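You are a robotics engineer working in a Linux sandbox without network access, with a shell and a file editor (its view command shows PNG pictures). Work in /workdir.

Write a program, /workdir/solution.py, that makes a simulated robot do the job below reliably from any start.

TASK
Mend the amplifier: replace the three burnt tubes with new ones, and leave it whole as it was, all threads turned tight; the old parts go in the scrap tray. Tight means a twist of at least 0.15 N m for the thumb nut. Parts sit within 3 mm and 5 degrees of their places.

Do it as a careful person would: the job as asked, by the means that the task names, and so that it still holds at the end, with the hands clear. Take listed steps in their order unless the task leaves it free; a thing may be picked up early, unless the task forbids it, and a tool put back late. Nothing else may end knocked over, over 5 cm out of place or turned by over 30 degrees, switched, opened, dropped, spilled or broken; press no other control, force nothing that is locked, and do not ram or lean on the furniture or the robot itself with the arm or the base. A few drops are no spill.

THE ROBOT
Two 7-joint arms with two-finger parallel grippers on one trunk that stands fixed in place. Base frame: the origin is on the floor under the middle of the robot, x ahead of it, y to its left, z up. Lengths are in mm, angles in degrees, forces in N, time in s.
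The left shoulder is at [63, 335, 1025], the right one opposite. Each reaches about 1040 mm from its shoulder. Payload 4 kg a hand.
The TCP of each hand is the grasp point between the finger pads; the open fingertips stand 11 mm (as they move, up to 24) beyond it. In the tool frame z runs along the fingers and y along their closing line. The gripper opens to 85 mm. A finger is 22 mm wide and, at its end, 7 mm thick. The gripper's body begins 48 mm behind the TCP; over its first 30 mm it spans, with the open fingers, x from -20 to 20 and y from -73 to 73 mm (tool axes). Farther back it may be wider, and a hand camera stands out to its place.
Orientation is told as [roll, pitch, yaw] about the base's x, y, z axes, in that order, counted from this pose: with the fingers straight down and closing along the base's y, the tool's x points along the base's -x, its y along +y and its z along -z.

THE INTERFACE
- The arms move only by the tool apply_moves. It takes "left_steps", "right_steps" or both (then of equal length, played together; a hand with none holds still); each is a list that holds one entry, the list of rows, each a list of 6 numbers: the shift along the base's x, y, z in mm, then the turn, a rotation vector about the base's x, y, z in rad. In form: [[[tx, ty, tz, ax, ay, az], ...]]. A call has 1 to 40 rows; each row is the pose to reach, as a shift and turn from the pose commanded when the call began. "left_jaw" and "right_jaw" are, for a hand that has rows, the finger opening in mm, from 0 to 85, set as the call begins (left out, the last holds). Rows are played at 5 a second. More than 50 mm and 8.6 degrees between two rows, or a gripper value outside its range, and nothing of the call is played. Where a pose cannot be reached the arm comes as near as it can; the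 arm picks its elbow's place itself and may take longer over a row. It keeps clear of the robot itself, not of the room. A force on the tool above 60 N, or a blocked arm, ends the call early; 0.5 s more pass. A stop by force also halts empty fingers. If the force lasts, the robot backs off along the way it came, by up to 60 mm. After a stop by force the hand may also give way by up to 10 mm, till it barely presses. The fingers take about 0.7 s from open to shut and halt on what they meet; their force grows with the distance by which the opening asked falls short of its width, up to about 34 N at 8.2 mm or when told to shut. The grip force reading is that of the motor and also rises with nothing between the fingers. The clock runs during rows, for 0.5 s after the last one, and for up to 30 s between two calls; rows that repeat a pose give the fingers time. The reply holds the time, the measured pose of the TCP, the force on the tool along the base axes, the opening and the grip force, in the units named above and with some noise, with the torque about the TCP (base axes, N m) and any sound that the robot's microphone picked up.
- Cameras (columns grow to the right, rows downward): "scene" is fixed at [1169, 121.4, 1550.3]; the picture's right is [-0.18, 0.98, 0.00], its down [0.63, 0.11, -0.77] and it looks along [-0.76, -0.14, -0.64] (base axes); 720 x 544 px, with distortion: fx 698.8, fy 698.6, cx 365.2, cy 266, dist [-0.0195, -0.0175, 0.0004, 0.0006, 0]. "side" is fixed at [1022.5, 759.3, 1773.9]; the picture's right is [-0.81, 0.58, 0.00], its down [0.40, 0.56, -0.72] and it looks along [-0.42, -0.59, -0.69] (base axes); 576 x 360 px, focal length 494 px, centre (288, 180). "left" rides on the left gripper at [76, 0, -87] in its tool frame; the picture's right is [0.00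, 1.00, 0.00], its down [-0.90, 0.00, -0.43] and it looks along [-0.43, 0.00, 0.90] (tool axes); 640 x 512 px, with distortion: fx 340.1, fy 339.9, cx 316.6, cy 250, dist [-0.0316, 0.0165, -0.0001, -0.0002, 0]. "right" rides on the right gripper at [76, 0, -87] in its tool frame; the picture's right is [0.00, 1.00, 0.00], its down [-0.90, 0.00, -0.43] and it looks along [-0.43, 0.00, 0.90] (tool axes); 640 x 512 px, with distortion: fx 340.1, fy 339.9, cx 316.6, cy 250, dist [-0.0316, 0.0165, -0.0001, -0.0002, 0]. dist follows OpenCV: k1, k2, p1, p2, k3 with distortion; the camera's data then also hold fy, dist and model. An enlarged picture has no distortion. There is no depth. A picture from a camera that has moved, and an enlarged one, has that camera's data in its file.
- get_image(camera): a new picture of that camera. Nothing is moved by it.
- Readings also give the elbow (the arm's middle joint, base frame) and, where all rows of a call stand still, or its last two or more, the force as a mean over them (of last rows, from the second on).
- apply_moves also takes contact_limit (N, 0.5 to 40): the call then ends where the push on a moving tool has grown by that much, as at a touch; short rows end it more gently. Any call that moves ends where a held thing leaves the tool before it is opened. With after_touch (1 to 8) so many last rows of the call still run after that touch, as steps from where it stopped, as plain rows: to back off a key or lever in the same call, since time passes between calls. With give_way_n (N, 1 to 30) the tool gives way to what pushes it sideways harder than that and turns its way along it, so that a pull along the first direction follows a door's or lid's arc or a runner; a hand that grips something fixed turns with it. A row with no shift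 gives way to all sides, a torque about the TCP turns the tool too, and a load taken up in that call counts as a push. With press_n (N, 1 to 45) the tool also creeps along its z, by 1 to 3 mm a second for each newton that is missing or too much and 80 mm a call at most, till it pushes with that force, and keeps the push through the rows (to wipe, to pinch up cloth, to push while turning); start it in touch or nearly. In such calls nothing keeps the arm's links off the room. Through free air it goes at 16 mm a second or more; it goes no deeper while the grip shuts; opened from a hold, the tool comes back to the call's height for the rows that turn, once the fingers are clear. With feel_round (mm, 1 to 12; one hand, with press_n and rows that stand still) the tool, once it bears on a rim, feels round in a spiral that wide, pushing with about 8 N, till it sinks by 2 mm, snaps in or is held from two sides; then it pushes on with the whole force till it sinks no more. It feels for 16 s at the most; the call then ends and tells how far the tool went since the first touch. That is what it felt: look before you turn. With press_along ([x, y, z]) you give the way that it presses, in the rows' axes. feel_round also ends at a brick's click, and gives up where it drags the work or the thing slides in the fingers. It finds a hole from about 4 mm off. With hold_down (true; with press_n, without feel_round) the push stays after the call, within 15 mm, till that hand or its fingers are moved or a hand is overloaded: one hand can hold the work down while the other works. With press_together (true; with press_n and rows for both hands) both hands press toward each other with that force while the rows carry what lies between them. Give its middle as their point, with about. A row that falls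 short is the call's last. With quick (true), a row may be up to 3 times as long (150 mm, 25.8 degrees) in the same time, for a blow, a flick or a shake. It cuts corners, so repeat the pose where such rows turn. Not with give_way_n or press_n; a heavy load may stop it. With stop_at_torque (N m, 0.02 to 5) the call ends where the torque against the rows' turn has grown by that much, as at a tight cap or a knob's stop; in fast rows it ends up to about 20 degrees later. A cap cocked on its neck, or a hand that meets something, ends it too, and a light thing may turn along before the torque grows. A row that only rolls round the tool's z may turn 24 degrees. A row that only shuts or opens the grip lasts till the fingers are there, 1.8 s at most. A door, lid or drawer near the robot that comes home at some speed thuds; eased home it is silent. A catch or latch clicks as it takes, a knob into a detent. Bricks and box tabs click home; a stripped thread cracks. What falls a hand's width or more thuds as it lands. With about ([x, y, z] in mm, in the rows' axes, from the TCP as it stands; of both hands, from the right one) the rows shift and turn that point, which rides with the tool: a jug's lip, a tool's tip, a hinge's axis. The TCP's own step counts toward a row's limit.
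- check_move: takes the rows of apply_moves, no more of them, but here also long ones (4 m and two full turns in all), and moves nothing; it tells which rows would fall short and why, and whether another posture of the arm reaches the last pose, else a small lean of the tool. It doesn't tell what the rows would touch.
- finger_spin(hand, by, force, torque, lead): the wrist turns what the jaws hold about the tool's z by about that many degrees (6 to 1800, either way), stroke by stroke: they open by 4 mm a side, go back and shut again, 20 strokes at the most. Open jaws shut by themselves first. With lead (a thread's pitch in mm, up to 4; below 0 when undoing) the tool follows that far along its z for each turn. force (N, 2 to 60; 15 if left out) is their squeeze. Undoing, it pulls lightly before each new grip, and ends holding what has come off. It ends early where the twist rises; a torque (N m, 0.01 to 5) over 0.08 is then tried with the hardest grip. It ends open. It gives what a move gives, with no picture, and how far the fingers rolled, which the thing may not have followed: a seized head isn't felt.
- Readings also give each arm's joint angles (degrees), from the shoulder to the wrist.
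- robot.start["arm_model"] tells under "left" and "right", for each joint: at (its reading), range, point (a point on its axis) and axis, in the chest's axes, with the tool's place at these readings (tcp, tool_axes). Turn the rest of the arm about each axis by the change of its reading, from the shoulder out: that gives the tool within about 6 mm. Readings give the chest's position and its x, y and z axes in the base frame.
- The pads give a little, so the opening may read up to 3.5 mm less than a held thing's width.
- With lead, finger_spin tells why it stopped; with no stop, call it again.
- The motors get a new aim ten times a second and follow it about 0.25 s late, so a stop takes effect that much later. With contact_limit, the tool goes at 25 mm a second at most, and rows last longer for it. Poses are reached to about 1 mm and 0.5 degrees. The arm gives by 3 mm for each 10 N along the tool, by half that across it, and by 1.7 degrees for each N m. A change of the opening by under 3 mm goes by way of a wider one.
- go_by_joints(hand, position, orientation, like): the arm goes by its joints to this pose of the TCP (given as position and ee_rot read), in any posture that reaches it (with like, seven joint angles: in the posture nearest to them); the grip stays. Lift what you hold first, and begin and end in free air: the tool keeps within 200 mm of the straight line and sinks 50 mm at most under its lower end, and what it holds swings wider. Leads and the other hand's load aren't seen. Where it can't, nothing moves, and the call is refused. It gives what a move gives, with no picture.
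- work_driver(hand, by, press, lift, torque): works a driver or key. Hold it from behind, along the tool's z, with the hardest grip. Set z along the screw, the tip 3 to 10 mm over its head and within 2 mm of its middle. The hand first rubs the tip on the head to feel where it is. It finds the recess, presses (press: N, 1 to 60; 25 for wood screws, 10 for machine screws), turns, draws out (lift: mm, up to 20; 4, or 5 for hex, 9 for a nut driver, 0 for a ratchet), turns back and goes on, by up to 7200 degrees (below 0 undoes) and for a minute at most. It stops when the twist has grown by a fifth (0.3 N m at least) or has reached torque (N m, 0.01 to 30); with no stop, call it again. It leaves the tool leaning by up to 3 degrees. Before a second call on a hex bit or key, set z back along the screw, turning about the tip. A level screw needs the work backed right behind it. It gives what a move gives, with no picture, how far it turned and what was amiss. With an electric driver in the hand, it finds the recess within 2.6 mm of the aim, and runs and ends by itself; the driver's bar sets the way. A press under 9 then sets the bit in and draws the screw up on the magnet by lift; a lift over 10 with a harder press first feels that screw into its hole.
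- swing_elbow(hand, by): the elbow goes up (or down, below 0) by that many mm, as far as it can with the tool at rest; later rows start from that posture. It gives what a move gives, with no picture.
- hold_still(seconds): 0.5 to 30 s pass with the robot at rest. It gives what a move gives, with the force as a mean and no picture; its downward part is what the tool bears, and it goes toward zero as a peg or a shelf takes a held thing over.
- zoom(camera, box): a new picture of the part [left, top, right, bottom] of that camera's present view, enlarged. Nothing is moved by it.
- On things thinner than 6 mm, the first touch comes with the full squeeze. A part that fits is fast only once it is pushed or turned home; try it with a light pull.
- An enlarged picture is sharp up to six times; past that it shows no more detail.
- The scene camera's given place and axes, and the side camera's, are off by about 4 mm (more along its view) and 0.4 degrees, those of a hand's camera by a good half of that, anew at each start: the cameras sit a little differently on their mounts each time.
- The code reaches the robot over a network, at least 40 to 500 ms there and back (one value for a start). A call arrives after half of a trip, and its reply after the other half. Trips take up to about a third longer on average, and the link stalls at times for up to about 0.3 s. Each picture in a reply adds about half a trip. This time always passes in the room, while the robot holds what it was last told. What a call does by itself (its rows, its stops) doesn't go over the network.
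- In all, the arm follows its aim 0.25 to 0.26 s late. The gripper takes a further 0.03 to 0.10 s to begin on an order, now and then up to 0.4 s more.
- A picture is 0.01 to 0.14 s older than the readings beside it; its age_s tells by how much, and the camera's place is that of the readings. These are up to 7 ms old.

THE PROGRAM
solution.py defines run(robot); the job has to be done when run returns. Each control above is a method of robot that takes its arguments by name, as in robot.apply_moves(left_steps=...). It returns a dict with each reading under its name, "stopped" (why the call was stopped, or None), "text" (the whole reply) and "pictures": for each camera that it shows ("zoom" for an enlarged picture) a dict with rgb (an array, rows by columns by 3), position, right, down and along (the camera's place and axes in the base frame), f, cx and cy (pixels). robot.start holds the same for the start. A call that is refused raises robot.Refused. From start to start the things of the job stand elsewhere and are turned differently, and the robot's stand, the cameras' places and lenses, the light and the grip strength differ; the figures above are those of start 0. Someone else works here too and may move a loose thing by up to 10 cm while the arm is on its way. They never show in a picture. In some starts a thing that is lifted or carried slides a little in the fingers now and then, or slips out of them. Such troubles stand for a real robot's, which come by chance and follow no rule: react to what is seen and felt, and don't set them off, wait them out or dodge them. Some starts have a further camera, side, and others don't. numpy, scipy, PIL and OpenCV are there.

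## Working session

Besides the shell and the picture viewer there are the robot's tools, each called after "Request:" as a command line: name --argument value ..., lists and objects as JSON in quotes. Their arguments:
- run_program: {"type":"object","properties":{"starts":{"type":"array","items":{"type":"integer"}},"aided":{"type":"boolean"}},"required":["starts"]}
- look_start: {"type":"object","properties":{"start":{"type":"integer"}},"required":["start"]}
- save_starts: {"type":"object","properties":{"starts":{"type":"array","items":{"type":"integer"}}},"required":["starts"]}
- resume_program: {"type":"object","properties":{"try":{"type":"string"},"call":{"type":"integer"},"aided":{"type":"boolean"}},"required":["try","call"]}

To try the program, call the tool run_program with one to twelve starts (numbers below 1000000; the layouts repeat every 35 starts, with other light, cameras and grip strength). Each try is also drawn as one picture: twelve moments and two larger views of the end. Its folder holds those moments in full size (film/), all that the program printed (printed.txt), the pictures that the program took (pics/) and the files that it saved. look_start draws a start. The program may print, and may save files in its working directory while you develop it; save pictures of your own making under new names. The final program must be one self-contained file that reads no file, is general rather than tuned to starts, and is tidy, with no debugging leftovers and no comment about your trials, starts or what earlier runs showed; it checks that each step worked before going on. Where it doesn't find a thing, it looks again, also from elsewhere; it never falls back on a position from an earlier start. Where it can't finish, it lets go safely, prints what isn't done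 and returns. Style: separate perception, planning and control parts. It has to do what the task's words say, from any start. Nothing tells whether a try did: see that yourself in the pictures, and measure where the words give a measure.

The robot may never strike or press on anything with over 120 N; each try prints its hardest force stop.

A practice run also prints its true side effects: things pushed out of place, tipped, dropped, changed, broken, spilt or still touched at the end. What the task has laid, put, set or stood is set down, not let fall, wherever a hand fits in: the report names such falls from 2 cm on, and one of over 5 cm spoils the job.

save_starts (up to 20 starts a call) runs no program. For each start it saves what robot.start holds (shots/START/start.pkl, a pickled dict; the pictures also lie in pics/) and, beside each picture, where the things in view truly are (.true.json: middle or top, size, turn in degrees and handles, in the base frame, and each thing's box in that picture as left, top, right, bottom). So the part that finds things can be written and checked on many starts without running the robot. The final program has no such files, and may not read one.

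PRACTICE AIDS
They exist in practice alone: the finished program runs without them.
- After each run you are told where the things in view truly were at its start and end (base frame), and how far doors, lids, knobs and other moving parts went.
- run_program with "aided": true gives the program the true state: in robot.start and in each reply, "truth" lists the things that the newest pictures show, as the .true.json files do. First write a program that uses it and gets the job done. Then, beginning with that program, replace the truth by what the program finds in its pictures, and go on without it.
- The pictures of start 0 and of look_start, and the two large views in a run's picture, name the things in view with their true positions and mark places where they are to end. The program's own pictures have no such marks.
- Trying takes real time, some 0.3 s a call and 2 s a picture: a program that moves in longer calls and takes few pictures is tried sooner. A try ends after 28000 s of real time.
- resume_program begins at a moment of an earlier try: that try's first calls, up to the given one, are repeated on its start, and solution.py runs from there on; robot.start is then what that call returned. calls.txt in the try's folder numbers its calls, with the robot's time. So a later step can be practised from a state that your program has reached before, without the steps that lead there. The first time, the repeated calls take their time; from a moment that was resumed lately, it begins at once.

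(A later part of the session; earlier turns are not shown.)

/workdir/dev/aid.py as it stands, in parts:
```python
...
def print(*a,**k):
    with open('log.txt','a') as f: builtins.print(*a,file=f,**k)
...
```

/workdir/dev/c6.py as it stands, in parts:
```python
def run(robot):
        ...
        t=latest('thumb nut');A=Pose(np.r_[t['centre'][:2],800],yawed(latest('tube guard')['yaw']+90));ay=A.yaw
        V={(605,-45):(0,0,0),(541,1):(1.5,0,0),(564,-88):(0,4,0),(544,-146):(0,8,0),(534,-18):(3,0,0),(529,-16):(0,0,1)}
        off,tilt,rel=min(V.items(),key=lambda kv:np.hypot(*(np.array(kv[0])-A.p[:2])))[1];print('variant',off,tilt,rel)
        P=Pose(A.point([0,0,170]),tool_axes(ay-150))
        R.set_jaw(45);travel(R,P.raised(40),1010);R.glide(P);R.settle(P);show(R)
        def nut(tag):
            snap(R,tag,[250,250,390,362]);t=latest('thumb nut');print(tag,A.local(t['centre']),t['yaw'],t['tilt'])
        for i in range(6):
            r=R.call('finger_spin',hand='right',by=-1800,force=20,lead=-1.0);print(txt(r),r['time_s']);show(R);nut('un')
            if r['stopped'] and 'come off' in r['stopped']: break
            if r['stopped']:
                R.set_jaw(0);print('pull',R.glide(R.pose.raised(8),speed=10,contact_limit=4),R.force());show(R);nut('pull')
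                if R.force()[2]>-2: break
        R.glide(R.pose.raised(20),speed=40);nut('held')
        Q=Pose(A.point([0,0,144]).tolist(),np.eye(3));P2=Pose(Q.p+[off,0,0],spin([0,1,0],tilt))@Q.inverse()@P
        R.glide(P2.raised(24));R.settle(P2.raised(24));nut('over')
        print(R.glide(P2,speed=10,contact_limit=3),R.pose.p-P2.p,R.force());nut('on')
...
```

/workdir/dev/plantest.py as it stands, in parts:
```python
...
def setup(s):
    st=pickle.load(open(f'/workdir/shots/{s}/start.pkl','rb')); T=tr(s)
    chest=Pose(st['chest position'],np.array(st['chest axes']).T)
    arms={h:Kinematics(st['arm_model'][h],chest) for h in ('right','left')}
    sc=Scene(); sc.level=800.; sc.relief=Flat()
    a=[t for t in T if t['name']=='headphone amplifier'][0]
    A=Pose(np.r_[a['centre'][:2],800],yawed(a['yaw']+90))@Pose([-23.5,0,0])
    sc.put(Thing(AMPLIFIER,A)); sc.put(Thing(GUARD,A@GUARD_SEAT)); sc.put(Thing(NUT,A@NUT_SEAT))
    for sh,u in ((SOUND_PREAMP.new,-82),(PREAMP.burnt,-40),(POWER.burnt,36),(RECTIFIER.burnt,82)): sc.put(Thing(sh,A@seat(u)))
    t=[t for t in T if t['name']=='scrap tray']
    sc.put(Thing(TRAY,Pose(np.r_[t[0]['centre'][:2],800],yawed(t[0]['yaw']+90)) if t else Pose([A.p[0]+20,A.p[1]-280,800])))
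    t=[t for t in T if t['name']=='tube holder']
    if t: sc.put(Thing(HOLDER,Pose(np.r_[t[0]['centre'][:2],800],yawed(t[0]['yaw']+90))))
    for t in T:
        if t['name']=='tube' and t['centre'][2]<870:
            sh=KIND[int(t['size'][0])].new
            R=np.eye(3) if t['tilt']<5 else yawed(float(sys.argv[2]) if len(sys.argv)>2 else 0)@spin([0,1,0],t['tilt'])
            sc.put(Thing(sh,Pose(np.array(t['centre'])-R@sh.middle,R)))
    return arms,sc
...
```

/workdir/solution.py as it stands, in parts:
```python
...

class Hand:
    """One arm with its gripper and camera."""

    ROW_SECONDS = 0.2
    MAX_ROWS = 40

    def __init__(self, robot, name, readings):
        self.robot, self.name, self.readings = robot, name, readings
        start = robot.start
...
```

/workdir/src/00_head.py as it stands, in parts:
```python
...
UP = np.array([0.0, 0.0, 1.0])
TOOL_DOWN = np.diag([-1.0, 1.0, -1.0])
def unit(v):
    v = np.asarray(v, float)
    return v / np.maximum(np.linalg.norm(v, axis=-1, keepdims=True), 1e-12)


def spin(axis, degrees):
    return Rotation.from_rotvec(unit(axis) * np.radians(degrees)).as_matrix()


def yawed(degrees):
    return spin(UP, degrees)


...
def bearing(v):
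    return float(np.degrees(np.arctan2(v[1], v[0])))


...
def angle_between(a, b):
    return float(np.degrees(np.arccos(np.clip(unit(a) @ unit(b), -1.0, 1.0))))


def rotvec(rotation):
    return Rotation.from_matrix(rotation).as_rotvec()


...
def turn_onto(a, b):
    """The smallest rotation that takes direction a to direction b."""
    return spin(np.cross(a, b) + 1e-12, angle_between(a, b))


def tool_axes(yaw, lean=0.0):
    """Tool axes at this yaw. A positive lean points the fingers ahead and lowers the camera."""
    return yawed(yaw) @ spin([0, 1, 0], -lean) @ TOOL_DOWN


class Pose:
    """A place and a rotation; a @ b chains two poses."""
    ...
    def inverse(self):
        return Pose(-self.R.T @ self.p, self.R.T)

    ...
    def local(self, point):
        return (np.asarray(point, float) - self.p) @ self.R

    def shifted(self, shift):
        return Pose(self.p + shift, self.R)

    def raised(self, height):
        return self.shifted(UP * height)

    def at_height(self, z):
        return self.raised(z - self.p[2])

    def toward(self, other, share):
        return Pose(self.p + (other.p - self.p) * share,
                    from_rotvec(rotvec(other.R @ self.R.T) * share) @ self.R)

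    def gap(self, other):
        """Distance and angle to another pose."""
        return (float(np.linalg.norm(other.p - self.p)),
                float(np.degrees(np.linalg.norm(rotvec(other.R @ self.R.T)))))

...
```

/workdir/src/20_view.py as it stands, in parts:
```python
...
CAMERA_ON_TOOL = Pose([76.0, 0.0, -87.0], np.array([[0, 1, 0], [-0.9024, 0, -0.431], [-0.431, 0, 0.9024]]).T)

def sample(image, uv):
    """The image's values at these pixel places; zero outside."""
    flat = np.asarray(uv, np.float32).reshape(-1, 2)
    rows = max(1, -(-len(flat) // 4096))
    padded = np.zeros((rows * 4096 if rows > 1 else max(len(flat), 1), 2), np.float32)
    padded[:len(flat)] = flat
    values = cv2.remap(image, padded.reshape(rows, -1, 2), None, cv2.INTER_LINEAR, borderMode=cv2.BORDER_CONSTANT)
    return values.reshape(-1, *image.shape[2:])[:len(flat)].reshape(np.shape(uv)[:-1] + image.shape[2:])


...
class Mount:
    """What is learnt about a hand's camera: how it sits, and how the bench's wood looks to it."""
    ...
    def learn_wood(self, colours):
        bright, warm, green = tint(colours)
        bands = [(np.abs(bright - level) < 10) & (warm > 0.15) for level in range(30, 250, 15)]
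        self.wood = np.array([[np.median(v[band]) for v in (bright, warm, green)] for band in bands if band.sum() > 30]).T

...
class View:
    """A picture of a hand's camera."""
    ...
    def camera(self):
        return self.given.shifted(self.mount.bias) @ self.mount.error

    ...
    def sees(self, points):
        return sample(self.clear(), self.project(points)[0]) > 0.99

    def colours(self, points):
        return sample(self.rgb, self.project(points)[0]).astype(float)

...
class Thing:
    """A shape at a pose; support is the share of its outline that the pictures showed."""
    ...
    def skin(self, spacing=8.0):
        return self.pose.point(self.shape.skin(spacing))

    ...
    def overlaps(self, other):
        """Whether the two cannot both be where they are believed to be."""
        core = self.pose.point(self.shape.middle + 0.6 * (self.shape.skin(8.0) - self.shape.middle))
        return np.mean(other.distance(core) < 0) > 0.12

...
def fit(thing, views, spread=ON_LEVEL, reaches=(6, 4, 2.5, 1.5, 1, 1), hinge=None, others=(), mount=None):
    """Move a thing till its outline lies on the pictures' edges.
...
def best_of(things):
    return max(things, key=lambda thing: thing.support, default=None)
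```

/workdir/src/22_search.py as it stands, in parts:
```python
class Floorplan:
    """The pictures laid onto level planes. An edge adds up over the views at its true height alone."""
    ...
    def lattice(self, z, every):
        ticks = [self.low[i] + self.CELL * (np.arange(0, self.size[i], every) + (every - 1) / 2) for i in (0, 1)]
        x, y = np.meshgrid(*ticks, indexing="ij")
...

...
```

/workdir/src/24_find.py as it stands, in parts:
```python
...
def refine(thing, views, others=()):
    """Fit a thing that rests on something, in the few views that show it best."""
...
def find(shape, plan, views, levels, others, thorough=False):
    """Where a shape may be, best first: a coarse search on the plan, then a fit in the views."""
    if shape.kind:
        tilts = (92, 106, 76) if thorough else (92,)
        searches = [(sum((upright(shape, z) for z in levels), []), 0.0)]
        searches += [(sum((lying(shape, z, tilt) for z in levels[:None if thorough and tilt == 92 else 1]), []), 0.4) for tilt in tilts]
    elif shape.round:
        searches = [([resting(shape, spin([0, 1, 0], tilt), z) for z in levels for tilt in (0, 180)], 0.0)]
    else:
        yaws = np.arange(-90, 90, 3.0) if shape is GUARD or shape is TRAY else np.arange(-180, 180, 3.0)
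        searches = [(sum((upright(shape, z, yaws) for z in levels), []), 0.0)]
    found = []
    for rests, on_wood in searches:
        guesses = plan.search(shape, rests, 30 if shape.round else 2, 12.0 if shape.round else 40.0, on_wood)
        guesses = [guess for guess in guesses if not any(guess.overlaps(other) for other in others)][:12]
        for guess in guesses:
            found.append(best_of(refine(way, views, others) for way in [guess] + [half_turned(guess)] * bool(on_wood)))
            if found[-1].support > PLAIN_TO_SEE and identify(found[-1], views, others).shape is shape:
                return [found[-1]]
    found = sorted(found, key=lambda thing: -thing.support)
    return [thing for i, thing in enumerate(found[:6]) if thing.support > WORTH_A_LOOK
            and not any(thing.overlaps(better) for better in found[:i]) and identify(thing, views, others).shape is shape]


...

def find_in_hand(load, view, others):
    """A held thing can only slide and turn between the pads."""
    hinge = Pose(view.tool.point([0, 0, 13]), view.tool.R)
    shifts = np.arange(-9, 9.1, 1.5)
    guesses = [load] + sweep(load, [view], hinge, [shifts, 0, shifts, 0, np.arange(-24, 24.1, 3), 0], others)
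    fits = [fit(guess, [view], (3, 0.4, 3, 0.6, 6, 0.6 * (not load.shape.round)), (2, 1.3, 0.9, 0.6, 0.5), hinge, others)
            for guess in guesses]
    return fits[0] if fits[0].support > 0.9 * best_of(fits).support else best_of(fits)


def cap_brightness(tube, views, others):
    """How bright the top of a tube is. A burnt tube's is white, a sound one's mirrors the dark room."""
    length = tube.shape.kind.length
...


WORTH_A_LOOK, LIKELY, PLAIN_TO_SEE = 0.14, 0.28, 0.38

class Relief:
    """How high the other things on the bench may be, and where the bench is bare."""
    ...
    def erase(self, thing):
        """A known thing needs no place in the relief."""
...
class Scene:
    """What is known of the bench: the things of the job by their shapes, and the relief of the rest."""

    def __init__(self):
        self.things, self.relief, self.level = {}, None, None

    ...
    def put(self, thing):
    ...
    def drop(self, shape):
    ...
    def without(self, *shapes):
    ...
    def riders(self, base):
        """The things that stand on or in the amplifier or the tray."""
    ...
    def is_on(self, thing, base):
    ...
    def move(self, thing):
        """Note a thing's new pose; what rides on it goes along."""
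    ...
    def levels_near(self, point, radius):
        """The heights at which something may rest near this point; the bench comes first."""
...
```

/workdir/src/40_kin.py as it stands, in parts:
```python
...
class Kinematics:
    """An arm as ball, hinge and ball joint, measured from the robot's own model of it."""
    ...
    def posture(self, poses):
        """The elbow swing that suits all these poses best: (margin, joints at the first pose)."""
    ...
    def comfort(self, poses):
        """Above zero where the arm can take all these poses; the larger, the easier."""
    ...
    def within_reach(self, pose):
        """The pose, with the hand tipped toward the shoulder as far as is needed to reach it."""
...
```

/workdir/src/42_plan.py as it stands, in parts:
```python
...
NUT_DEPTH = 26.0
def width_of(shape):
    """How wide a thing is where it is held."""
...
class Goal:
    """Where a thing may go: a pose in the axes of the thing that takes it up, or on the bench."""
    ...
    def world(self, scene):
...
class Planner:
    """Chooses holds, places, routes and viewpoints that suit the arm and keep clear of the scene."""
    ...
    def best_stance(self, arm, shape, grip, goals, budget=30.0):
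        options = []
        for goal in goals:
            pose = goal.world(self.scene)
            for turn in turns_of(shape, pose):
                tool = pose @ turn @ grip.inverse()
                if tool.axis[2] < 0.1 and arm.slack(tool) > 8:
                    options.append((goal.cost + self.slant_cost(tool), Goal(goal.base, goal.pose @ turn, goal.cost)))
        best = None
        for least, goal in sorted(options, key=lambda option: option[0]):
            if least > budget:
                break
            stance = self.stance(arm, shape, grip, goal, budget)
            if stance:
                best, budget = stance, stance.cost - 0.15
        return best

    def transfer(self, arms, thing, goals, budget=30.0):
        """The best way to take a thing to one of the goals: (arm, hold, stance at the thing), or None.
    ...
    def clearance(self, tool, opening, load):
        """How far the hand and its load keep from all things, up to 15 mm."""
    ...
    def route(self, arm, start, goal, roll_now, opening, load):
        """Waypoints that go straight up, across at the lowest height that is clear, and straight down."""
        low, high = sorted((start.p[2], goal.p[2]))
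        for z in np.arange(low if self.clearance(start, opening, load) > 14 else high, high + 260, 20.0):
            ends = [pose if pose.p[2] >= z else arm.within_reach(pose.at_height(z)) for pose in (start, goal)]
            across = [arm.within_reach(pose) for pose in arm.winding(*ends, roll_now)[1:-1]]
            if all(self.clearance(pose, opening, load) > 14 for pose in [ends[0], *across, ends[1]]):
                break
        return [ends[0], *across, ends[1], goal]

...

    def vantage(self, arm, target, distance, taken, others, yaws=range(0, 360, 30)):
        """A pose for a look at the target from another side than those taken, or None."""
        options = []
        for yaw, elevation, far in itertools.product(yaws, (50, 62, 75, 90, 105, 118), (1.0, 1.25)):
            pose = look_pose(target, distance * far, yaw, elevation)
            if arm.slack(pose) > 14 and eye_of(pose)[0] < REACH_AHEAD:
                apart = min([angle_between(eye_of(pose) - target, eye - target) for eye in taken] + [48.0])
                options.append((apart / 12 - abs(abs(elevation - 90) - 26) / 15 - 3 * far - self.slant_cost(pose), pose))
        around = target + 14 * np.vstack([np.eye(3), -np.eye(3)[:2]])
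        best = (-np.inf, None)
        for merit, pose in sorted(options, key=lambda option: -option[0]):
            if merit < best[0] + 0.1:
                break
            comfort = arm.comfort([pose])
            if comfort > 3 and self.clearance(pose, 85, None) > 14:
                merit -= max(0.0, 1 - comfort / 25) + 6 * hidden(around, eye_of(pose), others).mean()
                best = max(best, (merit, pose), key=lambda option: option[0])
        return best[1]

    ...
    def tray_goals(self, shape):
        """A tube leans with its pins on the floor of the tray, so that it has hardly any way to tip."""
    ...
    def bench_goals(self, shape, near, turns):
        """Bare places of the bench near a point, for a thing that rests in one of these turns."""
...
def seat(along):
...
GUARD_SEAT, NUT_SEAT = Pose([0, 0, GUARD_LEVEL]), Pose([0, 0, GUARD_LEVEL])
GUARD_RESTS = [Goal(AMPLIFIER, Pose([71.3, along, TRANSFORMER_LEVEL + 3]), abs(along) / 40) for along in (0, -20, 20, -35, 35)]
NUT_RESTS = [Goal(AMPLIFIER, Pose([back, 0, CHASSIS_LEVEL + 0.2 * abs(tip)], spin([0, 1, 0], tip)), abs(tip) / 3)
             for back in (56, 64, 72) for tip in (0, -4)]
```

```bash
cd /workdir && df -h . | tail -1 && du -sh runs && ls runs/013_start1/pics | head -5 && ls runs/013_start1/pics | wc -l && cat > src/50_hand.py <<'E'


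# ======================================================================================
# Control
# ======================================================================================

class Trouble(Exception):
    """A step did not work out; the message says what is wrong."""


class Astray(Trouble):
    """A thing is not where it was believed to be; near is where to look for it first."""

    def __init__(self, shape, near):
        super().__init__(f"the {shape.name} is not where it should be")
        self.shape, self.near = shape, near


class Hand:
    """One arm with its gripper and camera. Its load is a thing in the tool's axes."""

    ROW_SECONDS, MAX_ROWS = 0.2, 40

    def __init__(self, robot, name, readings):
        self.robot, self.name, self.readings = robot, name, readings
        chest = Pose(readings["chest position"], np.array(readings["chest axes"], float).T)
        self.arm = Kinematics(readings["arm_model"][name], chest)
        self.mount, self.load = Mount(), None

    def call(self, control, **arguments):
        try:
            reply = getattr(self.robot, control)(**arguments)
        except self.robot.Refused as refusal:
            raise Trouble(f"the {self.name} arm refused {control}: {refusal}") from refusal
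        self.readings.update({key: value for key, value in reply.items() if key.startswith(("left_", "right_"))})
        return reply

    # ---- Senses

    def reading(self, key):
        return np.array(self.readings[f"{self.name}_{key}"], float)

    @property
    def pose(self):
        turn = Rotation.from_euler("xyz", self.reading("ee_rot"), degrees=True).as_matrix()
        return Pose(self.reading("position") + self.mount.bias, turn @ TOOL_DOWN)

    @property
    def opening(self):
        return float(self.reading("opening"))

    def carried(self):
        return Thing(self.load.shape, self.pose @ self.load.pose)

    def force(self):
        """The force on the tool at rest, as a mean."""
        self.call("hold_still", seconds=0.5)
        return self.reading("ft_force")

    def picture(self, box=None):
        reply = self.call("zoom", camera=self.name, box=[float(v) for v in box]) if box else self.call("get_image", camera=self.name)
        return View(next(iter(reply["pictures"].values())), self.mount, self.opening)

    def look(self, target, size):
        """A picture that shows about this many mm round the target."""
        x, y, depth = (self.pose @ CAMERA_ON_TOOL).local(target)
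        half = max(44.0, FOCAL_LENGTH * size / 2 / max(depth, 1.0)) * np.array([1.25, 1.0])
        if half[1] > 215:
            return self.picture()
        centre = np.clip(PICTURE_SIZE / 2 + FOCAL_LENGTH * np.array([x, y]) / depth, half, PICTURE_SIZE - half)
        return self.picture([*(centre - half), *(centre + half)])

    # ---- Moves

    def steps(self, origin, poses):
        """The rows that lead from the origin through these poses."""
        rows, before = [], np.zeros(3)
        for pose in poses:
            turn = rotvec(pose.R @ origin.R.T)
            before = min(turn, turn - 2 * np.pi * unit(turn), key=lambda way: np.linalg.norm(way - before))
            rows.append([float(v) for v in (*(pose.p - origin.p), *before)])
        return {f"{self.name}_steps": [rows]}

    def play(self, origin, poses, jaw=None, **options):
        """One call of rows. Gives why it was stopped, or None, and notices a load that has gone."""
        if jaw is not None:
            options[f"{self.name}_jaw"] = float(np.clip(jaw, 0, 85))
        stopped = self.call("apply_moves", **self.steps(origin, poses), **options)["stopped"]
        if self.load and stopped:
            self.force()
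        if self.load and self.opening < 0.6 * width_of(self.load.shape):
            lost, self.load = self.carried(), None
            raise Astray(lost.shape, lost.middle)
        return stopped

    def stay(self, jaw=None, **options):
        return self.play(self.pose, [self.pose] * 2, jaw, **options)

    def sample(self, waypoints, speed, turn_speed):
        """Poses, one a row, along straight pieces through the waypoints; the ends are eased."""
        points, times = [self.pose, *waypoints], [0.0]
        for a, b in zip(points, points[1:]):
            distance, angle = a.gap(b)
            times.append(times[-1] + max(distance / speed, angle / turn_speed, 1e-6))
        full = int(np.ceil(times[-1] / self.ROW_SECONDS))
        steps = np.array([0.5] + [1.0] * (full - 1) + [0.5, 0.2]) if full > 1 else np.array([0.7, 0.3])
        poses = []
        for t in np.cumsum(steps) / steps.sum() * times[-1]:
            i = min(int(np.searchsorted(times, t)), len(times) - 1)
            poses.append(points[i - 1].toward(points[i], (t - times[i - 1]) / (times[i] - times[i - 1])))
        return poses

    def glide(self, *waypoints, jaw=None, speed=150.0, turn_speed=38.0, **options):
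        """Go through the waypoints. Gives why the move was stopped, or None."""
        poses, origin = self.sample(waypoints, speed, turn_speed), self.pose
        while poses:
            count = 1
            while count < min(len(poses), self.MAX_ROWS) and origin.gap(poses[count])[1] < 170.0:
                count += 1
            part, poses = poses[:count], poses[count:]
            stopped = self.play(origin, part, jaw, **options)
            if stopped:
                return stopped
            if np.any(np.array(self.pose.gap(part[-1])) > (15.0, 5.0)):
                return "the arm fell short"
            origin, jaw = part[-1], None
        return None

    def feel(self, *waypoints, speed=25.0, limit=5.0):
        """Go slowly, and stop at a touch. Gives whether there was one."""
        return bool(self.glide(*waypoints, speed=speed, turn_speed=15.0, contact_limit=limit))

    def settle(self, pose):
        """Take out what is left of the way to a pose."""
        for _ in range(3):
            if max(self.pose.gap(pose)) < 0.35 or self.feel(pose):
                break

    def feel_round(self, radius, push):
        self.stay(press_n=push, feel_round=radius, press_along=[0, 0, -1])

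    def rise(self, height, speed=60.0):
        self.glide(self.pose.raised(min(height, 22.0)), self.arm.within_reach(self.pose.raised(height)), speed=speed)

    def can_follow(self, waypoints):
        return "every row is in reach" in self.call("check_move", **self.steps(self.pose, waypoints[-self.MAX_ROWS:]))["text"]

    def jump(self, pose):
        """Go by the joints, through free air, into the posture that suits the pose best."""
        angles = Rotation.from_matrix(pose.R @ TOOL_DOWN).as_euler("xyz", degrees=True)
        self.call("go_by_joints", hand=self.name, position=[float(v) for v in pose.p - self.mount.bias],
                  orientation=[float(v) for v in angles], like=[float(v) for v in self.arm.posture([pose])[1]])


class Crew:
    """The two hands. While one is at work over the bench, the other waits at its side."""

    def __init__(self, robot, planner):
        readings = dict(robot.start)
        self.right, self.left = self.hands = [Hand(robot, name, readings) for name in ("right", "left")]
        self.planner, self.parked = planner, set()

    def holder_of(self, shape):
        return next((hand for hand in self.hands if hand.load and hand.load.shape is shape), None)

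    def travel(self, hand, goal, then=(), jaw=None):
        """Take a hand through free air to a pose from which it can go on through the poses to come."""
        for other in self.hands:
            if other is not hand:
                self.park(other)
        self.parked.discard(hand)
        self.go(hand, goal, then, jaw)

    def park(self, hand):
        if hand not in self.parked:
            self.go(hand, self.berth(hand, tool_axes(50 * hand.arm.outward)))
            self.parked.add(hand)

    @staticmethod
    def berth(hand, R):
        return Pose(hand.arm.shoulder + [310, 100 * hand.arm.outward, 125], turn_onto(R[:, 2], -UP) @ R)

    def route(self, hand, goal):
        return self.planner.route(hand.arm, hand.pose, goal, hand.reading("joint angles")[6], hand.opening, hand.load)

    def go(self, hand, goal, then=(), jaw=None):
        way = self.route(hand, goal)
        if not hand.can_follow([*way, *then]):
            hand.glide(*self.route(hand, self.berth(hand, hand.pose.R)))
            if hand.pose.p[2] < self.planner.scene.level + 280:
                raise Trouble(f"the {self.name} arm cannot rise")
            hand.jump(self.berth(hand, goal.R))
            way = self.route(hand, goal)
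        stopped = hand.glide(*way, jaw=jaw)
        if stopped:
            raise Trouble(f"the {hand.name} arm did not get to its place: {stopped}")
E
sed -i 's/the {self.name} arm cannot rise/the {hand.name} arm cannot rise/' src/50_hand.py
cat > src/52_look.py <<'E'


class Lookout:
    """Takes the hands' cameras round the bench and keeps the scene up to date."""

    # A camera's place (x, y, z), the tool's yaw and its lean; y counts from the shoulder or from the stud.
    OVERLOOKS = [(420, -35, 1230, 10, 10), (400, -275, 1230, -20, 10)]
    SCANS = {"right": [(650, -200, 1130, 75, 20)],
             "left": [(420, 430, 1110, 15, 18), (420, 230, 1110, 5, 18), (660, 330, 1120, -80, 10),
                      (620, 540, 1110, -90, 10), (620, 170, 1130, 90, 10)]}
    HALVES = ([0, 20, 330, 284], [310, 20, 640, 284])

    def __init__(self, crew, planner):
        self.crew, self.planner, self.scene = crew, planner, planner.scene
        self.sought, self.hard_to_see = {}, set()

    # ---- The first look round

    def stand_at(self, hand, x, y, z, yaw, lean):
        R = tool_axes(yaw, lean)
        pose = Pose([x, y, z] - R @ CAMERA_ON_TOOL.p, R)
        for _ in range(15):
            if hand.arm.comfort([pose]) < 3:
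                pose = pose.shifted(15 * unit((hand.arm.shoulder - pose.p) * [1, 1, 0]))
        self.crew.travel(hand, pose)

    def overlook(self, hand):
        views, side = [], hand.arm.outward
        for x, y, z, yaw, lean in self.OVERLOOKS:
            self.stand_at(hand, x, hand.arm.shoulder[1] + side * y, z, side * yaw, lean)
            views.append(hand.picture())
        return views

    def circle(self, hand, guard):
        """Views of the guard with the hand turned four ways."""
        views, target = [], guard.pose.p
        for yaw in guard.pose.yaw + hand.arm.outward * np.array([90, 0, -90, 180]):
            pose = self.planner.vantage(hand.arm, target, 200, [], [], hand.load, [yaw])
            if pose:
                self.crew.travel(hand, pose)
                hand.force()
                views.append(hand.picture())
        return views

    def spot_guard(self):
        """The guard is the easiest thing to find. Gives it, and the hand that saw it with its far and near views."""
        far = []
        for hand in self.crew.hands:
            far += self.overlook(hand)
            plan = Floorplan(far, (400, -400), (820, 400))
            for levels in ((0,), (-32, -24, -16, -8, 8, 16, 24, 32)):
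                tops = [self.scene.level + level + GUARD_LEVEL for level in levels]
                for guess in plan.search(GUARD, [Pose([0, 0, z], yawed(yaw)) for z in tops for yaw in range(-60, 61, 3)], 2, 40.0):
                    self.scene.put(Thing(AMPLIFIER, guess.pose @ GUARD_SEAT.inverse()))
                    near = self.circle(hand, guess)
                    guard = fit(guess, near, (30, 30, 10, 0, 0, 30), (6, 5, 4, 2.5, 1.5))
                    if guard.support > LIKELY:
                        return guard, hand, far, near
        self.scene.drop(AMPLIFIER)
        raise Trouble("the amplifier was not found")

    def survey(self):
        """Find the things of the job, and learn how each camera sits on its hand."""
        guard, first, far, near = self.spot_guard()
        sharp, known = [], None
        self.place_amplifier(guard, near)
        for hand in sorted(self.crew.hands, key=lambda hand: hand is not first):
            near = near if hand is first else self.circle(hand, guard)
            for x, y, z, yaw, lean in self.SCANS[hand.name]:
                self.stand_at(hand, x, guard.pose.p[1] + y, z, yaw, lean)
                far.append(hand.picture())
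                sharp += [hand.picture(box) for box in self.HALVES]
            guard = calibrate(hand.mount, guard, near, [view for view in far + sharp if view.mount is hand.mount])
            hand.mount.bias = np.zeros(3) if known is None else known.pose.p - guard.pose.p
            if known is None:
                known = guard
                self.place_amplifier(guard, near)
        self.read_bench(far, sharp)

    def place_amplifier(self, guard, views):
        self.scene.level = guard.pose.p[2] - GUARD_LEVEL
        ways = [Thing(AMPLIFIER, guard.pose @ Pose([0, 0, 0], yawed(yaw)) @ GUARD_SEAT.inverse()) for yaw in (0, 180)]
        base = max(ways, key=lambda way: fit(way, views, (1, 1, 0, 0, 0, 1), (1.5, 1), others=[guard]).support)
        self.scene.put(base)
        for shape, pose in [(GUARD, GUARD_SEAT), (NUT, NUT_SEAT), (RECTIFIER.burnt, seat(RECTIFIER_SOCKET)), (POWER.burnt, seat(POWER_SOCKET)),
                            *zip((SOUND_PREAMP.new, PREAMP.burnt), map(seat, PREAMP_SOCKETS))]:
            self.scene.put(Thing(shape, base.pose @ pose))

    def read_bench(self, far, sharp):
        scene, y = self.scene, self.scene[AMPLIFIER].pose.p[1]
        plan = Floorplan(far, (400, y - 440), (900, y + 620), scene.without())
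        bench = plan.lattice(scene.level, 2)[18:90]
        for hand in self.crew.hands:
            hand.mount.learn_wood(np.vstack([view.colours(bench)[view.sees(bench)] for view in far if view.mount is hand.mount]))
        scene.relief = Relief(plan, scene.level)
        for shape in (TRAY, HOLDER):
            found = best_of(find(shape, plan, far + sharp, [scene.level], scene.without()))
            if found and found.support > LIKELY:
                scene.put(found)
            elif shape is TRAY:
                self.sought[shape] = []
        levels = [scene.level] + [scene.level + 14.0] * (HOLDER in scene)
        for kind in KINDS:
            leads = find(kind.new, plan, sharp, levels, scene.without())
            self.sought[kind.new] = [lead.middle for lead in leads]
            if leads and leads[0].support > LIKELY:
                scene.put(leads[0])
        for shape in (AMPLIFIER, TRAY, HOLDER):
            if shape in scene:
                scene.relief.erase(scene[shape])
        for view in far + sharp:
            view.release()

    # ---- Looking again

    def around(self, point, size, distance, count, others):
        """Views of a place from several sides, by the hand that is better placed for it."""
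        def bother(hand):
            return np.linalg.norm(point - hand.arm.shoulder) + 70 * (hand in self.crew.parked) + 150 * bool(hand.load)

        views = []
        for hand in sorted(self.crew.hands, key=bother):
            while len(views) < count:
                pose = self.planner.vantage(hand.arm, point, distance, [view.camera.p for view in views], others, hand.load)
                if not pose:
                    break
                self.crew.travel(hand, pose)
                views.append(hand.look(point, size))
        return views

    def search(self, shape, point, size, distance):
        """Where a shape may be round this point, best first."""
        others = self.scene.without(shape, *(rider.shape for rider in self.scene.riders(shape)))
        views = self.around(point, size, distance, 3, others)
        plan = Floorplan(views, point - size / 2, point + size / 2, others)
        levels = self.scene.levels_near(point, size / 2) if shape.round or shape is GUARD else [self.scene.level]
        return find(shape, plan, views, levels, others, thorough=True) if views else []

    def leads_to(self, shape):
        """The places to look at closely: those that are suspected, then what a wider and wider search turns up."""
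        suspected = self.sought[shape]
        yield from suspected
        centre = suspected[0] if suspected else self.scene[AMPLIFIER].middle
        y = self.scene[AMPLIFIER].pose.p[1]
        tiles = [np.array([x, y + dy, self.scene.level + 25]) for x in (550, 730) for dy in range(-330, 551, 220)]
        tiles.sort(key=lambda tile: np.linalg.norm(tile - centre))
        for tile in [np.r_[centre[:2], self.scene.level + 35]] * bool(suspected) + tiles:
            yield from (lead.middle for lead in self.search(shape, tile, 270 + 2 * shape.extent, 290)[:3])

    def make_sure(self, shape):
        """If a thing is being sought, find it."""
        if shape not in self.sought:
            return self.scene[shape]
        for point in self.leads_to(shape):
            found = best_of(self.search(shape, point, 90 + 2 * shape.extent, 200 + shape.extent / 2))
            if found and found.support > SURE_FROM_NEAR:
                if shape in self.scene and self.scene[shape].overlaps(found) and self.scene[shape].support < 0:
                    self.hard_to_see.add(shape)
                del self.sought[shape]
                self.scene.relief.erase(found)
                return self.scene.move(found)
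        self.scene.drop(shape)
        raise Missing(f"the {shape.name} was not found")

    def recheck(self, hand, shape):
        """Look at a thing from where the hand is, and correct its place."""
        thing = self.scene[shape]
        others = self.scene.without(shape) + ([hand.carried()] if hand.load else [])
        seen = confirm(thing, hand.look(thing.middle, 2 * shape.extent + 30), others)
        if seen.support > STILL_THERE:
            self.hard_to_see.discard(shape)
            self.scene.move(seen)
        elif shape not in self.hard_to_see:
            thing.support = -1.0
            raise Astray(shape, thing.middle)

    def check_load(self, hand):
        """Look at what the hand holds, and correct how it sits between the fingers."""
        load = hand.carried()
        view = hand.look(load.middle, 2 * load.shape.extent + 25)
        seen = find_in_hand(Thing(load.shape, view.tool @ hand.load.pose), view, self.scene.without())
        if seen.support > LIKELY:
            grip = view.tool.inverse() @ seen.pose
            distance, angle = hand.load.pose.gap(grip)
            hand.load = Thing(load.shape, hand.load.pose.toward(grip, 1.0 if distance > 3 or angle > 4 else 0.4))

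    def measure(self, hand, shape):
        """Where a part sits on the amplifier, with its height and tilt, seen from two sides."""
        thing, others = self.scene[shape], self.scene.without(shape)
        views = self.around(thing.middle, 2 * shape.extent + 40, 190, 2, others)
        guesses = [Thing(shape, thing.pose.raised(z)) for z in (0, 4, 8)]
        return best_of(fit(guess, views, (3, 3, 4, 4, 4, 2), (3, 2, 1.5, 1, 0.7), others=others) for guess in guesses)

    def tell_preamps_apart(self):
        """Of the two small tubes, the one with the white top is burnt."""
        pair = [self.scene[SOUND_PREAMP.new], self.scene[PREAMP.burnt]]
        others = self.scene.without(*(tube.shape for tube in pair))
        views = self.around((pair[0].middle + pair[1].middle) / 2 + 20 * UP, 110, 200, 2, others)
        sound, burnt = (cap_brightness(tube, views, others) for tube in pair)
        if not abs(sound - burnt) > 0.1 * max(sound, burnt):
            raise Trouble("it cannot be told which preamp tube is burnt")
        if sound > burnt:
            for tube, other in zip(pair, pair[::-1]):
                self.scene.put(Thing(tube.shape, other.pose))

    def review_tray(self):
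        """Old tubes roll about in the tray; see where they have come to rest."""
        tray = self.scene[TRAY]
        scrap = [thing.shape for thing in self.scene.riders(TRAY) if thing.shape.kind]
        views = self.around(tray.middle, 220, 250, 2, self.scene.without(TRAY, *scrap))
        self.scene.put(best_of([tray, refine(tray, views, self.scene.without(TRAY))]))
        plan = Floorplan(views, tray.middle - 110, tray.middle + 110)
        for count, shape in enumerate(scrap):
            others = self.scene.without(*scrap[count:])
            found = best_of(find(shape, plan, views, [self.scene.level + TRAY_FLOOR], others))
            if found and self.scene.is_on(found, TRAY):
                self.scene.put(found)
E
cat > src/54_job.py <<'E'


class Handler:
    """Picks things up, carries them and sets them down."""

    def __init__(self, crew, planner, lookout):
        self.crew, self.planner, self.lookout, self.scene = crew, planner, lookout, planner.scene

    def plan(self, shape, goals):
        """A hand, a hold and a stance to take a thing to one of the goals; None where there is no way."""
        thing = self.lookout.make_sure(shape)
        hands = {hand.arm: hand for hand in self.crew.hands if not hand.load}
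        plan = self.planner.transfer({arm: 1.0 * (hand in self.crew.parked) for arm, hand in hands.items()}, thing, goals)
        return plan and (hands[plan[0]], *plan[1:])

    def approach(self, hand, shape, stance):
        """Bring the open fingers round a thing, after a last look at it from above."""
        thing = self.scene[shape]
        self.crew.travel(hand, self.planner.hover(hand.arm, stance.tool, thing, False), [stance.tool], stance.jaw)
        in_socket = shape.kind and self.scene.is_on(thing, AMPLIFIER) and thing.tilt < 3
        self.lookout.recheck(hand, AMPLIFIER if in_socket else shape)
        tool = self.scene[shape].pose @ thing.pose.inverse() @ stance.tool
        hover = hand.pose
        if hand.feel(hand.arm.within_reach(tool.raised(40)), tool.raised(20), tool) and hand.pose.gap(tool)[0] > 2.5:
            hand.glide(hover, speed=60.0)
            raise Astray(shape, thing.middle)
        hand.settle(tool)

    def grasp(self, hand, shape, hold, stance):
        self.approach(hand, shape, stance)
        hand.stay(jaw=0)
        if not -3.5 < hand.opening - width_of(shape) < 2.0:
            hand.stay(jaw=stance.jaw)
            hand.rise(70)
            raise Astray(shape, self.scene[shape].middle)
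        self.lift(hand, shape, hold.grip)

    def lift(self, hand, shape, grip):
        hand.load = Thing(shape, grip)
        self.scene.drop(shape)
        if hand.feel(hand.pose.raised(20), hand.arm.within_reach(hand.pose.raised(32)), speed=20.0, limit=25.0):
            self.release(hand, width_of(shape) + 10)
            raise Trouble(f"the {shape.name} does not come free")

    def carry(self, shape, goals):
        """Have a thing in hand just above one of the goals. Gives the hand and its stance at that goal."""
        if not self.crew.holder_of(shape):
            plan = self.plan(shape, goals)
            if not plan:
                raise Trouble(f"no way was found to take hold of the {shape.name}")
            self.grasp(plan[0], shape, *plan[1:])
        hand = self.crew.holder_of(shape)
        for _ in range(3):
            planned = self.planner.best_stance(hand.arm, shape, hand.load.pose, goals)
            if not planned:
                break
            there = Thing(shape, planned.goal.world(self.scene))
            self.crew.travel(hand, self.planner.hover(hand.arm, planned.tool, there, True), [planned.tool])
            if planned.goal.base:
                self.lookout.recheck(hand, planned.goal.base)
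            self.lookout.check_load(hand)
            stance = self.planner.stance(hand.arm, shape, hand.load.pose, planned.goal, 60.0)
            if stance and max(stance.tool.gap(planned.tool)) < 12:
                return hand, stance
        raise Trouble(f"the {shape.name} cannot be put in its place as it is held")

    def lower(self, hand, stance, start, end, limit, speed=10.0):
        """Come down on a stance from start mm above it till there is a touch. Gives the height that is left."""
        if not hand.feel(hand.arm.within_reach(stance.tool.raised(max(start, 30))), stance.tool.raised(start)):
            hand.settle(stance.tool.raised(start))
            hand.feel(stance.tool.raised(end), speed=speed, limit=limit)
        return self.height(hand, stance)

    @staticmethod
    def height(hand, stance):
        return hand.pose.p[2] - stance.tool.p[2]

    def set_down(self, shape, goals, too_high=6.0):
        hand, stance = self.carry(shape, goals)
        if not -7.0 < self.lower(hand, stance, 12, -9, 3.0) < too_high:
            hand.rise(40)
            raise Trouble(f"the {shape.name} did not come down where it should")
        self.release(hand, stance.jaw, stance.goal.world(self.scene))

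    def release(self, hand, jaw, pose=None):
        thing, hand.load = hand.carried(), None
        self.scene.put(Thing(thing.shape, pose or thing.pose))
        hand.stay(jaw=jaw)
        hand.rise(60)

    def put_aside(self, hand):
        """Get rid of a load safely: on a bare place of the bench, or else on what is under it."""
        shape, near = hand.load.shape, hand.carried().middle
        ways = [[np.eye(3)], [yawed(yaw) @ spin([0, 1, 0], 90) for yaw in range(0, 360, 60)]] if shape.round else [[yawed(0), yawed(90)]]
        for turns in ways:
            try:
                return self.set_down(shape, self.planner.bench_goals(shape, near, turns))
            except Trouble:
                if not hand.load:
                    raise
        hand.feel(hand.pose.raised(self.scene.level - hand.carried().skin()[:, 2].min()), limit=3.0)
        self.release(hand, width_of(shape) + 14)
        self.lookout.sought[shape] = [self.scene[shape].middle]


class Repair:
    """The steps of the job. Each goes by what the scene holds, so it can be begun again after a mishap."""

    TRIES = 6
    NUT_THREAD, NUT_PITCH, TIGHT = 6.0, 1.0, 0.25

    def __init__(self, robot):
        self.scene = Scene(BENCH_LEVEL)
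        self.planner = Planner(self.scene)
        self.crew = Crew(robot, self.planner)
        self.lookout = Lookout(self.crew, self.planner)
        self.handler = Handler(self.crew, self.planner, self.lookout)
        self.sockets = {RECTIFIER: RECTIFIER_SOCKET, POWER: POWER_SOCKET}
        self.undone = []

    def run(self):
        if self.attempt("find the amplifier", self.lookout.survey) and self.attempt("take off the thumb nut", self.take_off_nut):
            if self.attempt("take off the guard", self.take_off_guard):
                self.change_tubes()
            if self.attempt("put the guard back", self.put_on_guard):
                self.attempt("screw the thumb nut tight", self.put_on_nut)
        for hand in self.crew.hands:
            self.attempt(f"take the {hand.name} hand clear", self.crew.park, hand)
        print("\n".join(["Not done:"] + self.undone) if self.undone else "The amplifier is mended.")

    def attempt(self, what, step, *arguments):
        """Try a step till it works. If it does not, note that and free the hands."""
        reason = None
        for _ in range(self.TRIES):
            try:
                for base in (AMPLIFIER, TRAY):
                    if base in self.scene:
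                        self.lookout.make_sure(base)
                step(*arguments)
                return True
            except Astray as astray:
                self.lookout.sought[astray.shape], reason = [astray.near], astray
            except Missing as missing:
                reason = missing
                break
            except Trouble as trouble:
                reason = trouble
                self.free_hands()
        self.free_hands()
        self.undone.append(f"{what}: {reason}")
        return False

    def free_hands(self):
        for hand in self.crew.hands:
            try:
                if hand.load:
                    self.handler.put_aside(hand)
            except Astray as astray:
                self.lookout.sought[astray.shape] = [astray.near]
            except Trouble as trouble:
                print(f"The {hand.name} hand could not let go: {trouble}")

    def sits_at(self, shape, place, within=2.5):
        """Whether a thing is believed to be at this place of the amplifier."""
        if self.crew.holder_of(shape):
            return False
        pose = self.scene[AMPLIFIER].pose.inverse() @ self.lookout.make_sure(shape).pose
        return np.linalg.norm(pose.p - place.p) < within and angle_between(pose.axis, place.axis) < 4

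    def check_seat(self, hand, shape, place):
        """Look whether a part that was let go sits where it belongs."""
        seen = self.lookout.measure(hand, shape)
        if seen.support < STILL_THERE:
            raise Astray(shape, seen.middle)
        self.scene.put(seen)
        if not self.sits_at(shape, place):
            raise Trouble(f"the {shape.name} does not sit in its place")
        self.scene.put(Thing(shape, self.scene[AMPLIFIER].pose @ place))

    # ---- The thumb nut

    def take_off_nut(self):
        if self.sits_at(NUT, NUT_SEAT, self.NUT_THREAD + 3):
            self.unscrew()
        self.handler.set_down(NUT, NUT_RESTS)

    def straddle_nut(self):
        """Put the open fingers of a hand round the nut on its stud."""
        plan = self.handler.plan(NUT, NUT_RESTS if self.sits_at(NUT, NUT_SEAT) else [Goal(AMPLIFIER, NUT_SEAT)])
        if not plan:
            raise Trouble("no hand reaches the thumb nut")
        self.handler.approach(plan[0], NUT, plan[2])
        return plan[0], plan[1]

    def spin_nut(self, hand, way, **options):
        """A few turns; the fingers first go to a height at which they cannot miss the nut or rub on the guard."""
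        lowest = self.scene[AMPLIFIER].pose.point(NUT_SEAT.p) + UP * NUT_DEPTH
        z = np.clip(hand.pose.p[2], lowest[2], lowest[2] + self.NUT_THREAD + 1)
        hand.settle(Pose(self.scene[NUT].pose.at_height(z).p, turn_onto(hand.pose.axis, -UP) @ hand.pose.R))
        return hand.call("finger_spin", hand=hand.name, by=1800 * way, lead=self.NUT_PITCH * way, **options)["stopped"] or ""

    def unscrew(self):
        hand, hold = self.straddle_nut()
        for count in range(9):
            stopped = self.spin_nut(hand, -1, force=20 if count < 4 else 34)
            if stopped or count > 2:
                hand.stay(jaw=0)
                if hand.opening > width_of(NUT) - 3.5 and not hand.feel(hand.pose.raised(8), speed=8.0, limit=4.0):
                    return self.handler.lift(hand, NUT, hold.grip)
                hand.stay(jaw=width_of(NUT) + 12)
        hand.rise(60)
        raise Trouble("the thumb nut does not come off")

    def put_on_nut(self):
        if not self.sits_at(NUT, NUT_SEAT, self.NUT_THREAD + 3):
            self.start_nut()
        hand, _ = self.straddle_nut()
        tight = any("torque asked for" in self.spin_nut(hand, 1, force=20, torque=self.TIGHT) and self.resists(hand) for _ in range(8))
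        hand.stay(jaw=width_of(NUT) + 18)
        hand.rise(60)
        self.scene.put(Thing(NUT, self.scene[AMPLIFIER].pose @ NUT_SEAT))
        if not tight:
            raise Trouble("the thumb nut does not get tight")
        self.check_seat(hand, NUT, NUT_SEAT)

    def start_nut(self):
        """Sink the nut over the plain tip of the stud till it meets the thread."""
        for _ in range(3):
            hand, stance = self.handler.carry(NUT, [Goal(AMPLIFIER, NUT_SEAT)])
            if self.handler.lower(hand, stance, 24, 1, 3.0) > self.NUT_THREAD + 3.5:
                hand.feel_round(4, 6)
            if self.handler.height(hand, stance) < self.NUT_THREAD + 3.5:
                return self.handler.release(hand, stance.jaw, stance.goal.world(self.scene).raised(self.NUT_THREAD))
            hand.rise(30)
        raise Trouble("the thumb nut does not go onto its stud")

    def resists(self, hand):
        """Whether the nut stands up to more than the twist that counts as tight."""
        hand.stay(jaw=0)
        start = hand.pose
        turns = [Pose(start.p, yawed(-1.5 * count) @ start.R) for count in range(1, 21)]
        stopped = hand.play(start, turns, stop_at_torque=self.TIGHT + 0.03) or ""
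        hand.stay(jaw=width_of(NUT) + 12)
        return "torque grew" in stopped

    # ---- The guard

    def take_off_guard(self):
        self.handler.set_down(GUARD, GUARD_RESTS)

    def put_on_guard(self):
        if self.sits_at(GUARD, GUARD_SEAT):
            return
        for _ in range(3):
            hand, stance = self.handler.carry(GUARD, [Goal(AMPLIFIER, GUARD_SEAT)])
            for _ in range(2):
                if self.handler.lower(hand, stance, min(27.0, self.handler.height(hand, stance)), -4, 4.0, 15.0) > 3:
                    hand.feel_round(4, 8)
            if self.handler.height(hand, stance) < 4:
                self.handler.release(hand, stance.jaw, stance.goal.world(self.scene))
                return self.check_seat(hand, GUARD, GUARD_SEAT)
            hand.rise(30)
        raise Trouble("the guard does not go onto its posts")

    # ---- The tubes

    def change_tubes(self):
        if self.attempt("tell which preamp tube is burnt", self.lookout.tell_preamps_apart):
            self.sockets[PREAMP] = min(PREAMP_SOCKETS, key=lambda along: abs(along - self.scene[AMPLIFIER].pose.local(self.scene[PREAMP.burnt].middle)[1]))
        empty = [kind for kind in self.sockets if self.attempt(f"scrap the {kind.burnt.name}", self.scrap, kind.burnt)]
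        for kind in sorted(empty, key=self.hardship):
            self.attempt(f"put in the {kind.new.name}", self.put_in, kind)

    def hardship(self, kind):
        """Standing tubes go first: they may hide or hem in the others."""
        return (self.scene[kind.new].tilt > 5) - self.scene[kind.new].support if kind.new in self.scene else 2.0

    def scrap(self, shape):
        self.lookout.make_sure(TRAY)
        if self.crew.holder_of(shape) or not self.scene.is_on(self.lookout.make_sure(shape), TRAY):
            self.handler.set_down(shape, self.planner.tray_goals(shape), too_high=35.0)
            pins = self.scene[shape].pose
            self.scene.put(Thing(shape, Pose(pins.p, yawed(bearing(pins.axis)) @ spin([0, 1, 0], 90))))
            self.lookout.review_tray()

    def put_in(self, kind):
        shape, place = kind.new, seat(self.sockets[kind])
        if self.sits_at(shape, place):
            return
        goals = [Goal(AMPLIFIER, place)]
        if not self.crew.holder_of(shape):
            self.make_handy(shape, goals)
        for _ in range(3):
            hand, stance = self.handler.carry(shape, goals)
            if self.plug_in(hand, stance):
                self.handler.release(hand, stance.jaw, stance.goal.world(self.scene))
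                return self.check_seat(hand, shape, place)
            hand.rise(30, speed=25.0)
        raise Trouble(f"the {shape.name} does not go into its socket")

    def make_handy(self, shape, goals):
        """A tube that no hold takes to its socket is stood up first, or else laid with its top toward the robot."""
        stand, lay = [np.eye(3)], [yawed(yaw) @ spin([0, 1, 0], 92) for yaw in (150, 180, 210)]
        for _ in range(3):
            if self.handler.plan(shape, goals):
                return
            places = (self.planner.bench_goals(shape, self.scene[shape].middle, turns) for turns in (stand, lay))
            self.handler.set_down(shape, next((spots for spots in places if self.handler.plan(shape, spots)), []))
            self.lookout.sought[shape] = [self.scene[shape].middle]

    def plug_in(self, hand, stance):
        """Push the held tube home. Gives whether it then stands up to a light pull."""
        if self.handler.lower(hand, stance, 14, -2, 4.0, 8.0) > 4:
            hand.feel_round(5, 12)
        self.push_home(hand)
        if self.handler.height(hand, stance) > 4:
            return False
        home = hand.pose
        for _ in range(5):
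            hand.play(home, [home.raised(0.8)] * 2)
            if hand.force()[2] < -2.0 or hand.pose.p[2] > home.p[2] + 1.5:
                break
        holds = hand.pose.p[2] < home.p[2] + 1.5
        self.push_home(hand)
        return holds

    @staticmethod
    def push_home(hand):
        hand.feel(hand.pose.raised(-10), speed=7.0, limit=12.0)


def run(robot):
    Repair(robot).run()
E
python - <<'E'
s=open('/workdir/src/50_hand.py').read()
s=s.replace('''class Hand:''','''class Missing(Trouble):
    """A thing was looked for all over the bench in vain."""


class Hand:''')
open('/workdir/src/50_hand.py','w').write(s)
s=open('/workdir/src/20_view.py').read()
s=s.replace('''

def sample(image''','''FOCAL_LENGTH, PICTURE_SIZE = 340.0, np.array([640.0, 512.0])
BENCH_LEVEL = 800.0


def sample(image''',1)
open('/workdir/src/20_view.py','w').write(s)
s=open('/workdir/src/24_find.py').read()
s=s.replace('''    def __init__(self):
        self.things, self.relief, self.level = {}, None, None''','''    def __init__(self, level):
        self.things, self.relief, self.level = {}, None, level''')
s=s.replace('''def find_in_hand(''','''def confirm(thing, view, others):
    """Fit a thing in one view, as one that has at most slid a little on its level."""
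    if thing.shape.round:
        return fit(thing, [view], (4, 4, 0.3, 0, 0, 4 * (thing.tilt > 5)), (3, 2, 1.5, 1, 0.7, 0.6), others=others)
    return fit(thing, [view], (4, 4, 0.3, 0, 0, 3), (5, 3, 2, 1.5, 1, 0.7), others=others)


def calibrate(mount, guard, near, far):
    """Solve for a camera's place on its hand together with the guard's place on the bench."""
    guard = fit(guard, near, (30, 30, 10, 0, 0, 30), (5, 4, 2.5), mount=mount)
    return fit(guard, near + far, (30, 30, 10, 0, 0, 30), (2.5, 1.5, 1, 1, 0.7, 0.7), mount=mount)


def find_in_hand(''')
s=s.replace("WORTH_A_LOOK, LIKELY, PLAIN_TO_SEE = 0.14, 0.28, 0.38","WORTH_A_LOOK, STILL_THERE, LIKELY, SURE_FROM_NEAR, PLAIN_TO_SEE = 0.14, 0.25, 0.28, 0.33, 0.38")
s=s.replace("if found[-1].support > PLAIN_TO_SEE and identify","if found[-1].support > PLAIN_TO_SEE + 0.12 * thorough and identify")
open('/workdir/src/24_find.py','w').write(s)
s=open('/workdir/src/42_plan.py').read()
s=s.replace("def vantage(self, arm, target, distance, taken, others, yaws=range(0, 360, 30)):","def vantage(self, arm, target, distance, taken, others, load, yaws=range(0, 360, 30)):")
s=s.replace("self.clearance(pose, 85, None) > 14","self.clearance(pose, 85, load) > 14")
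s=s.replace("np.arange(low if self.clearance(start, opening, load) > 14 else high, high + 260, 20.0)","np.arange(low, high + 260, 20.0)")
s=s.replace('''        best = None
        for least, goal in sorted(options, key=lambda option: option[0]):
            if least > budget:
                break
            stance = self.stance(arm, shape, grip, goal, budget)
''','''        best, patience = None, 60
        for least, goal in sorted(options, key=lambda option: option[0]):
            patience -= best is not None
            if least > budget or patience < 0:
                break
            stance = self.stance(arm, shape, grip, goal, budget)
''')
open('/workdir/src/42_plan.py','w').write(s)
E
sed -i 's/sc=Scene(); sc.level=800.;/sc=Scene(800.);/' dev/plantest.py
python - <<'E'
import cProfile,pstats,sys
sys.argv=['x','[0]']
src=open('/workdir/dev/plantest.py').read()
pr=cProfile.Profile(); pr.enable(); exec(src,{'__name__':'__main__'}); pr.disable()
pstats.Stats(pr).sort_stats('cumtime').print_stats(22)
E
```

```text
/dev/vda        252G  2.9G   79G   4% /
1.2G	runs
000_left.json
000_left.png
000_right.json
000_right.png
000_scene.json
174
0: [thunut R h0 2.2/4.5 13s] [gua R h15 0.1/0.9 1s] [burrec L h12 0.2/1.1 9s] [burpow R h12 0.3/1.3 12s] [burpre R h20 0.5/3.1 29s] [newrec L h12 0.0/0.2 1s] [newpow L h12 0.0/0.2 4s] [newpre L h78 0.2/3.4 4s] [gua R h15 0.4/0.1 0s] [thunut R h0 4.5/2.2 4s]
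         17463524 function calls (17423187 primitive calls) in 79.794 seconds

   Ordered by: cumulative time
   List reduced from 2326 to 22 due to restriction <22>

   ncalls  tottime  percall  cumtime  percall filename:lineno(function)
    412/1    0.021    0.000   79.799   79.799 {built-in method builtins.exec}
       10    0.003    0.000   77.884    7.788 <string>:27(do)
      381    0.392    0.001   77.831    0.204 /workdir/src/42_plan.py:123(best_stance)
     2391    0.140    0.000   70.997    0.030 /workdir/src/42_plan.py:105(stance)
       10    0.022    0.002   65.350    6.535 /workdir/src/42_plan.py:141(transfer)
     2391    0.025    0.000   26.100    0.011 /workdir/src/40_kin.py:74(comfort)
     2391    0.237    0.000   25.949    0.011 /workdir/src/40_kin.py:64(posture)
     2381    4.821    0.002   24.753    0.010 /workdir/src/42_plan.py:90(tightness)
    23910    2.642    0.000   24.243    0.001 /workdir/src/40_kin.py:39(solve)
     1817    0.859    0.000   18.319    0.010 /workdir/src/20_view.py:185(hidden)
     3487    5.336    0.002   15.911    0.005 /workdir/src/10_shapes.py:112(hides)
   576063   13.409    0.000   13.409    0.000 {method 'reduce' of 'numpy.ufunc' objects}
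    44810    1.610    0.000   12.414    0.000 /workdir/src/20_view.py:164(distance)
88600/64670    0.114    0.000   11.240    0.000 {built-in method builtins.min}
      846    0.005    0.000    9.618    0.011 /workdir/src/42_plan.py:116(<genexpr>)
    32470    2.878    0.000    8.955    0.000 /workdir/src/10_shapes.py:35(distance)
     5344    0.180    0.000    8.422    0.002 /workdir/src/10_shapes.py:104(distance)
    47103    6.719    0.000    8.161    0.000 /workdir/src/10_shapes.py:59(distance)
   230074    2.221    0.000    6.434    0.000 /workdir/src/00_head.py:24(unit)
```

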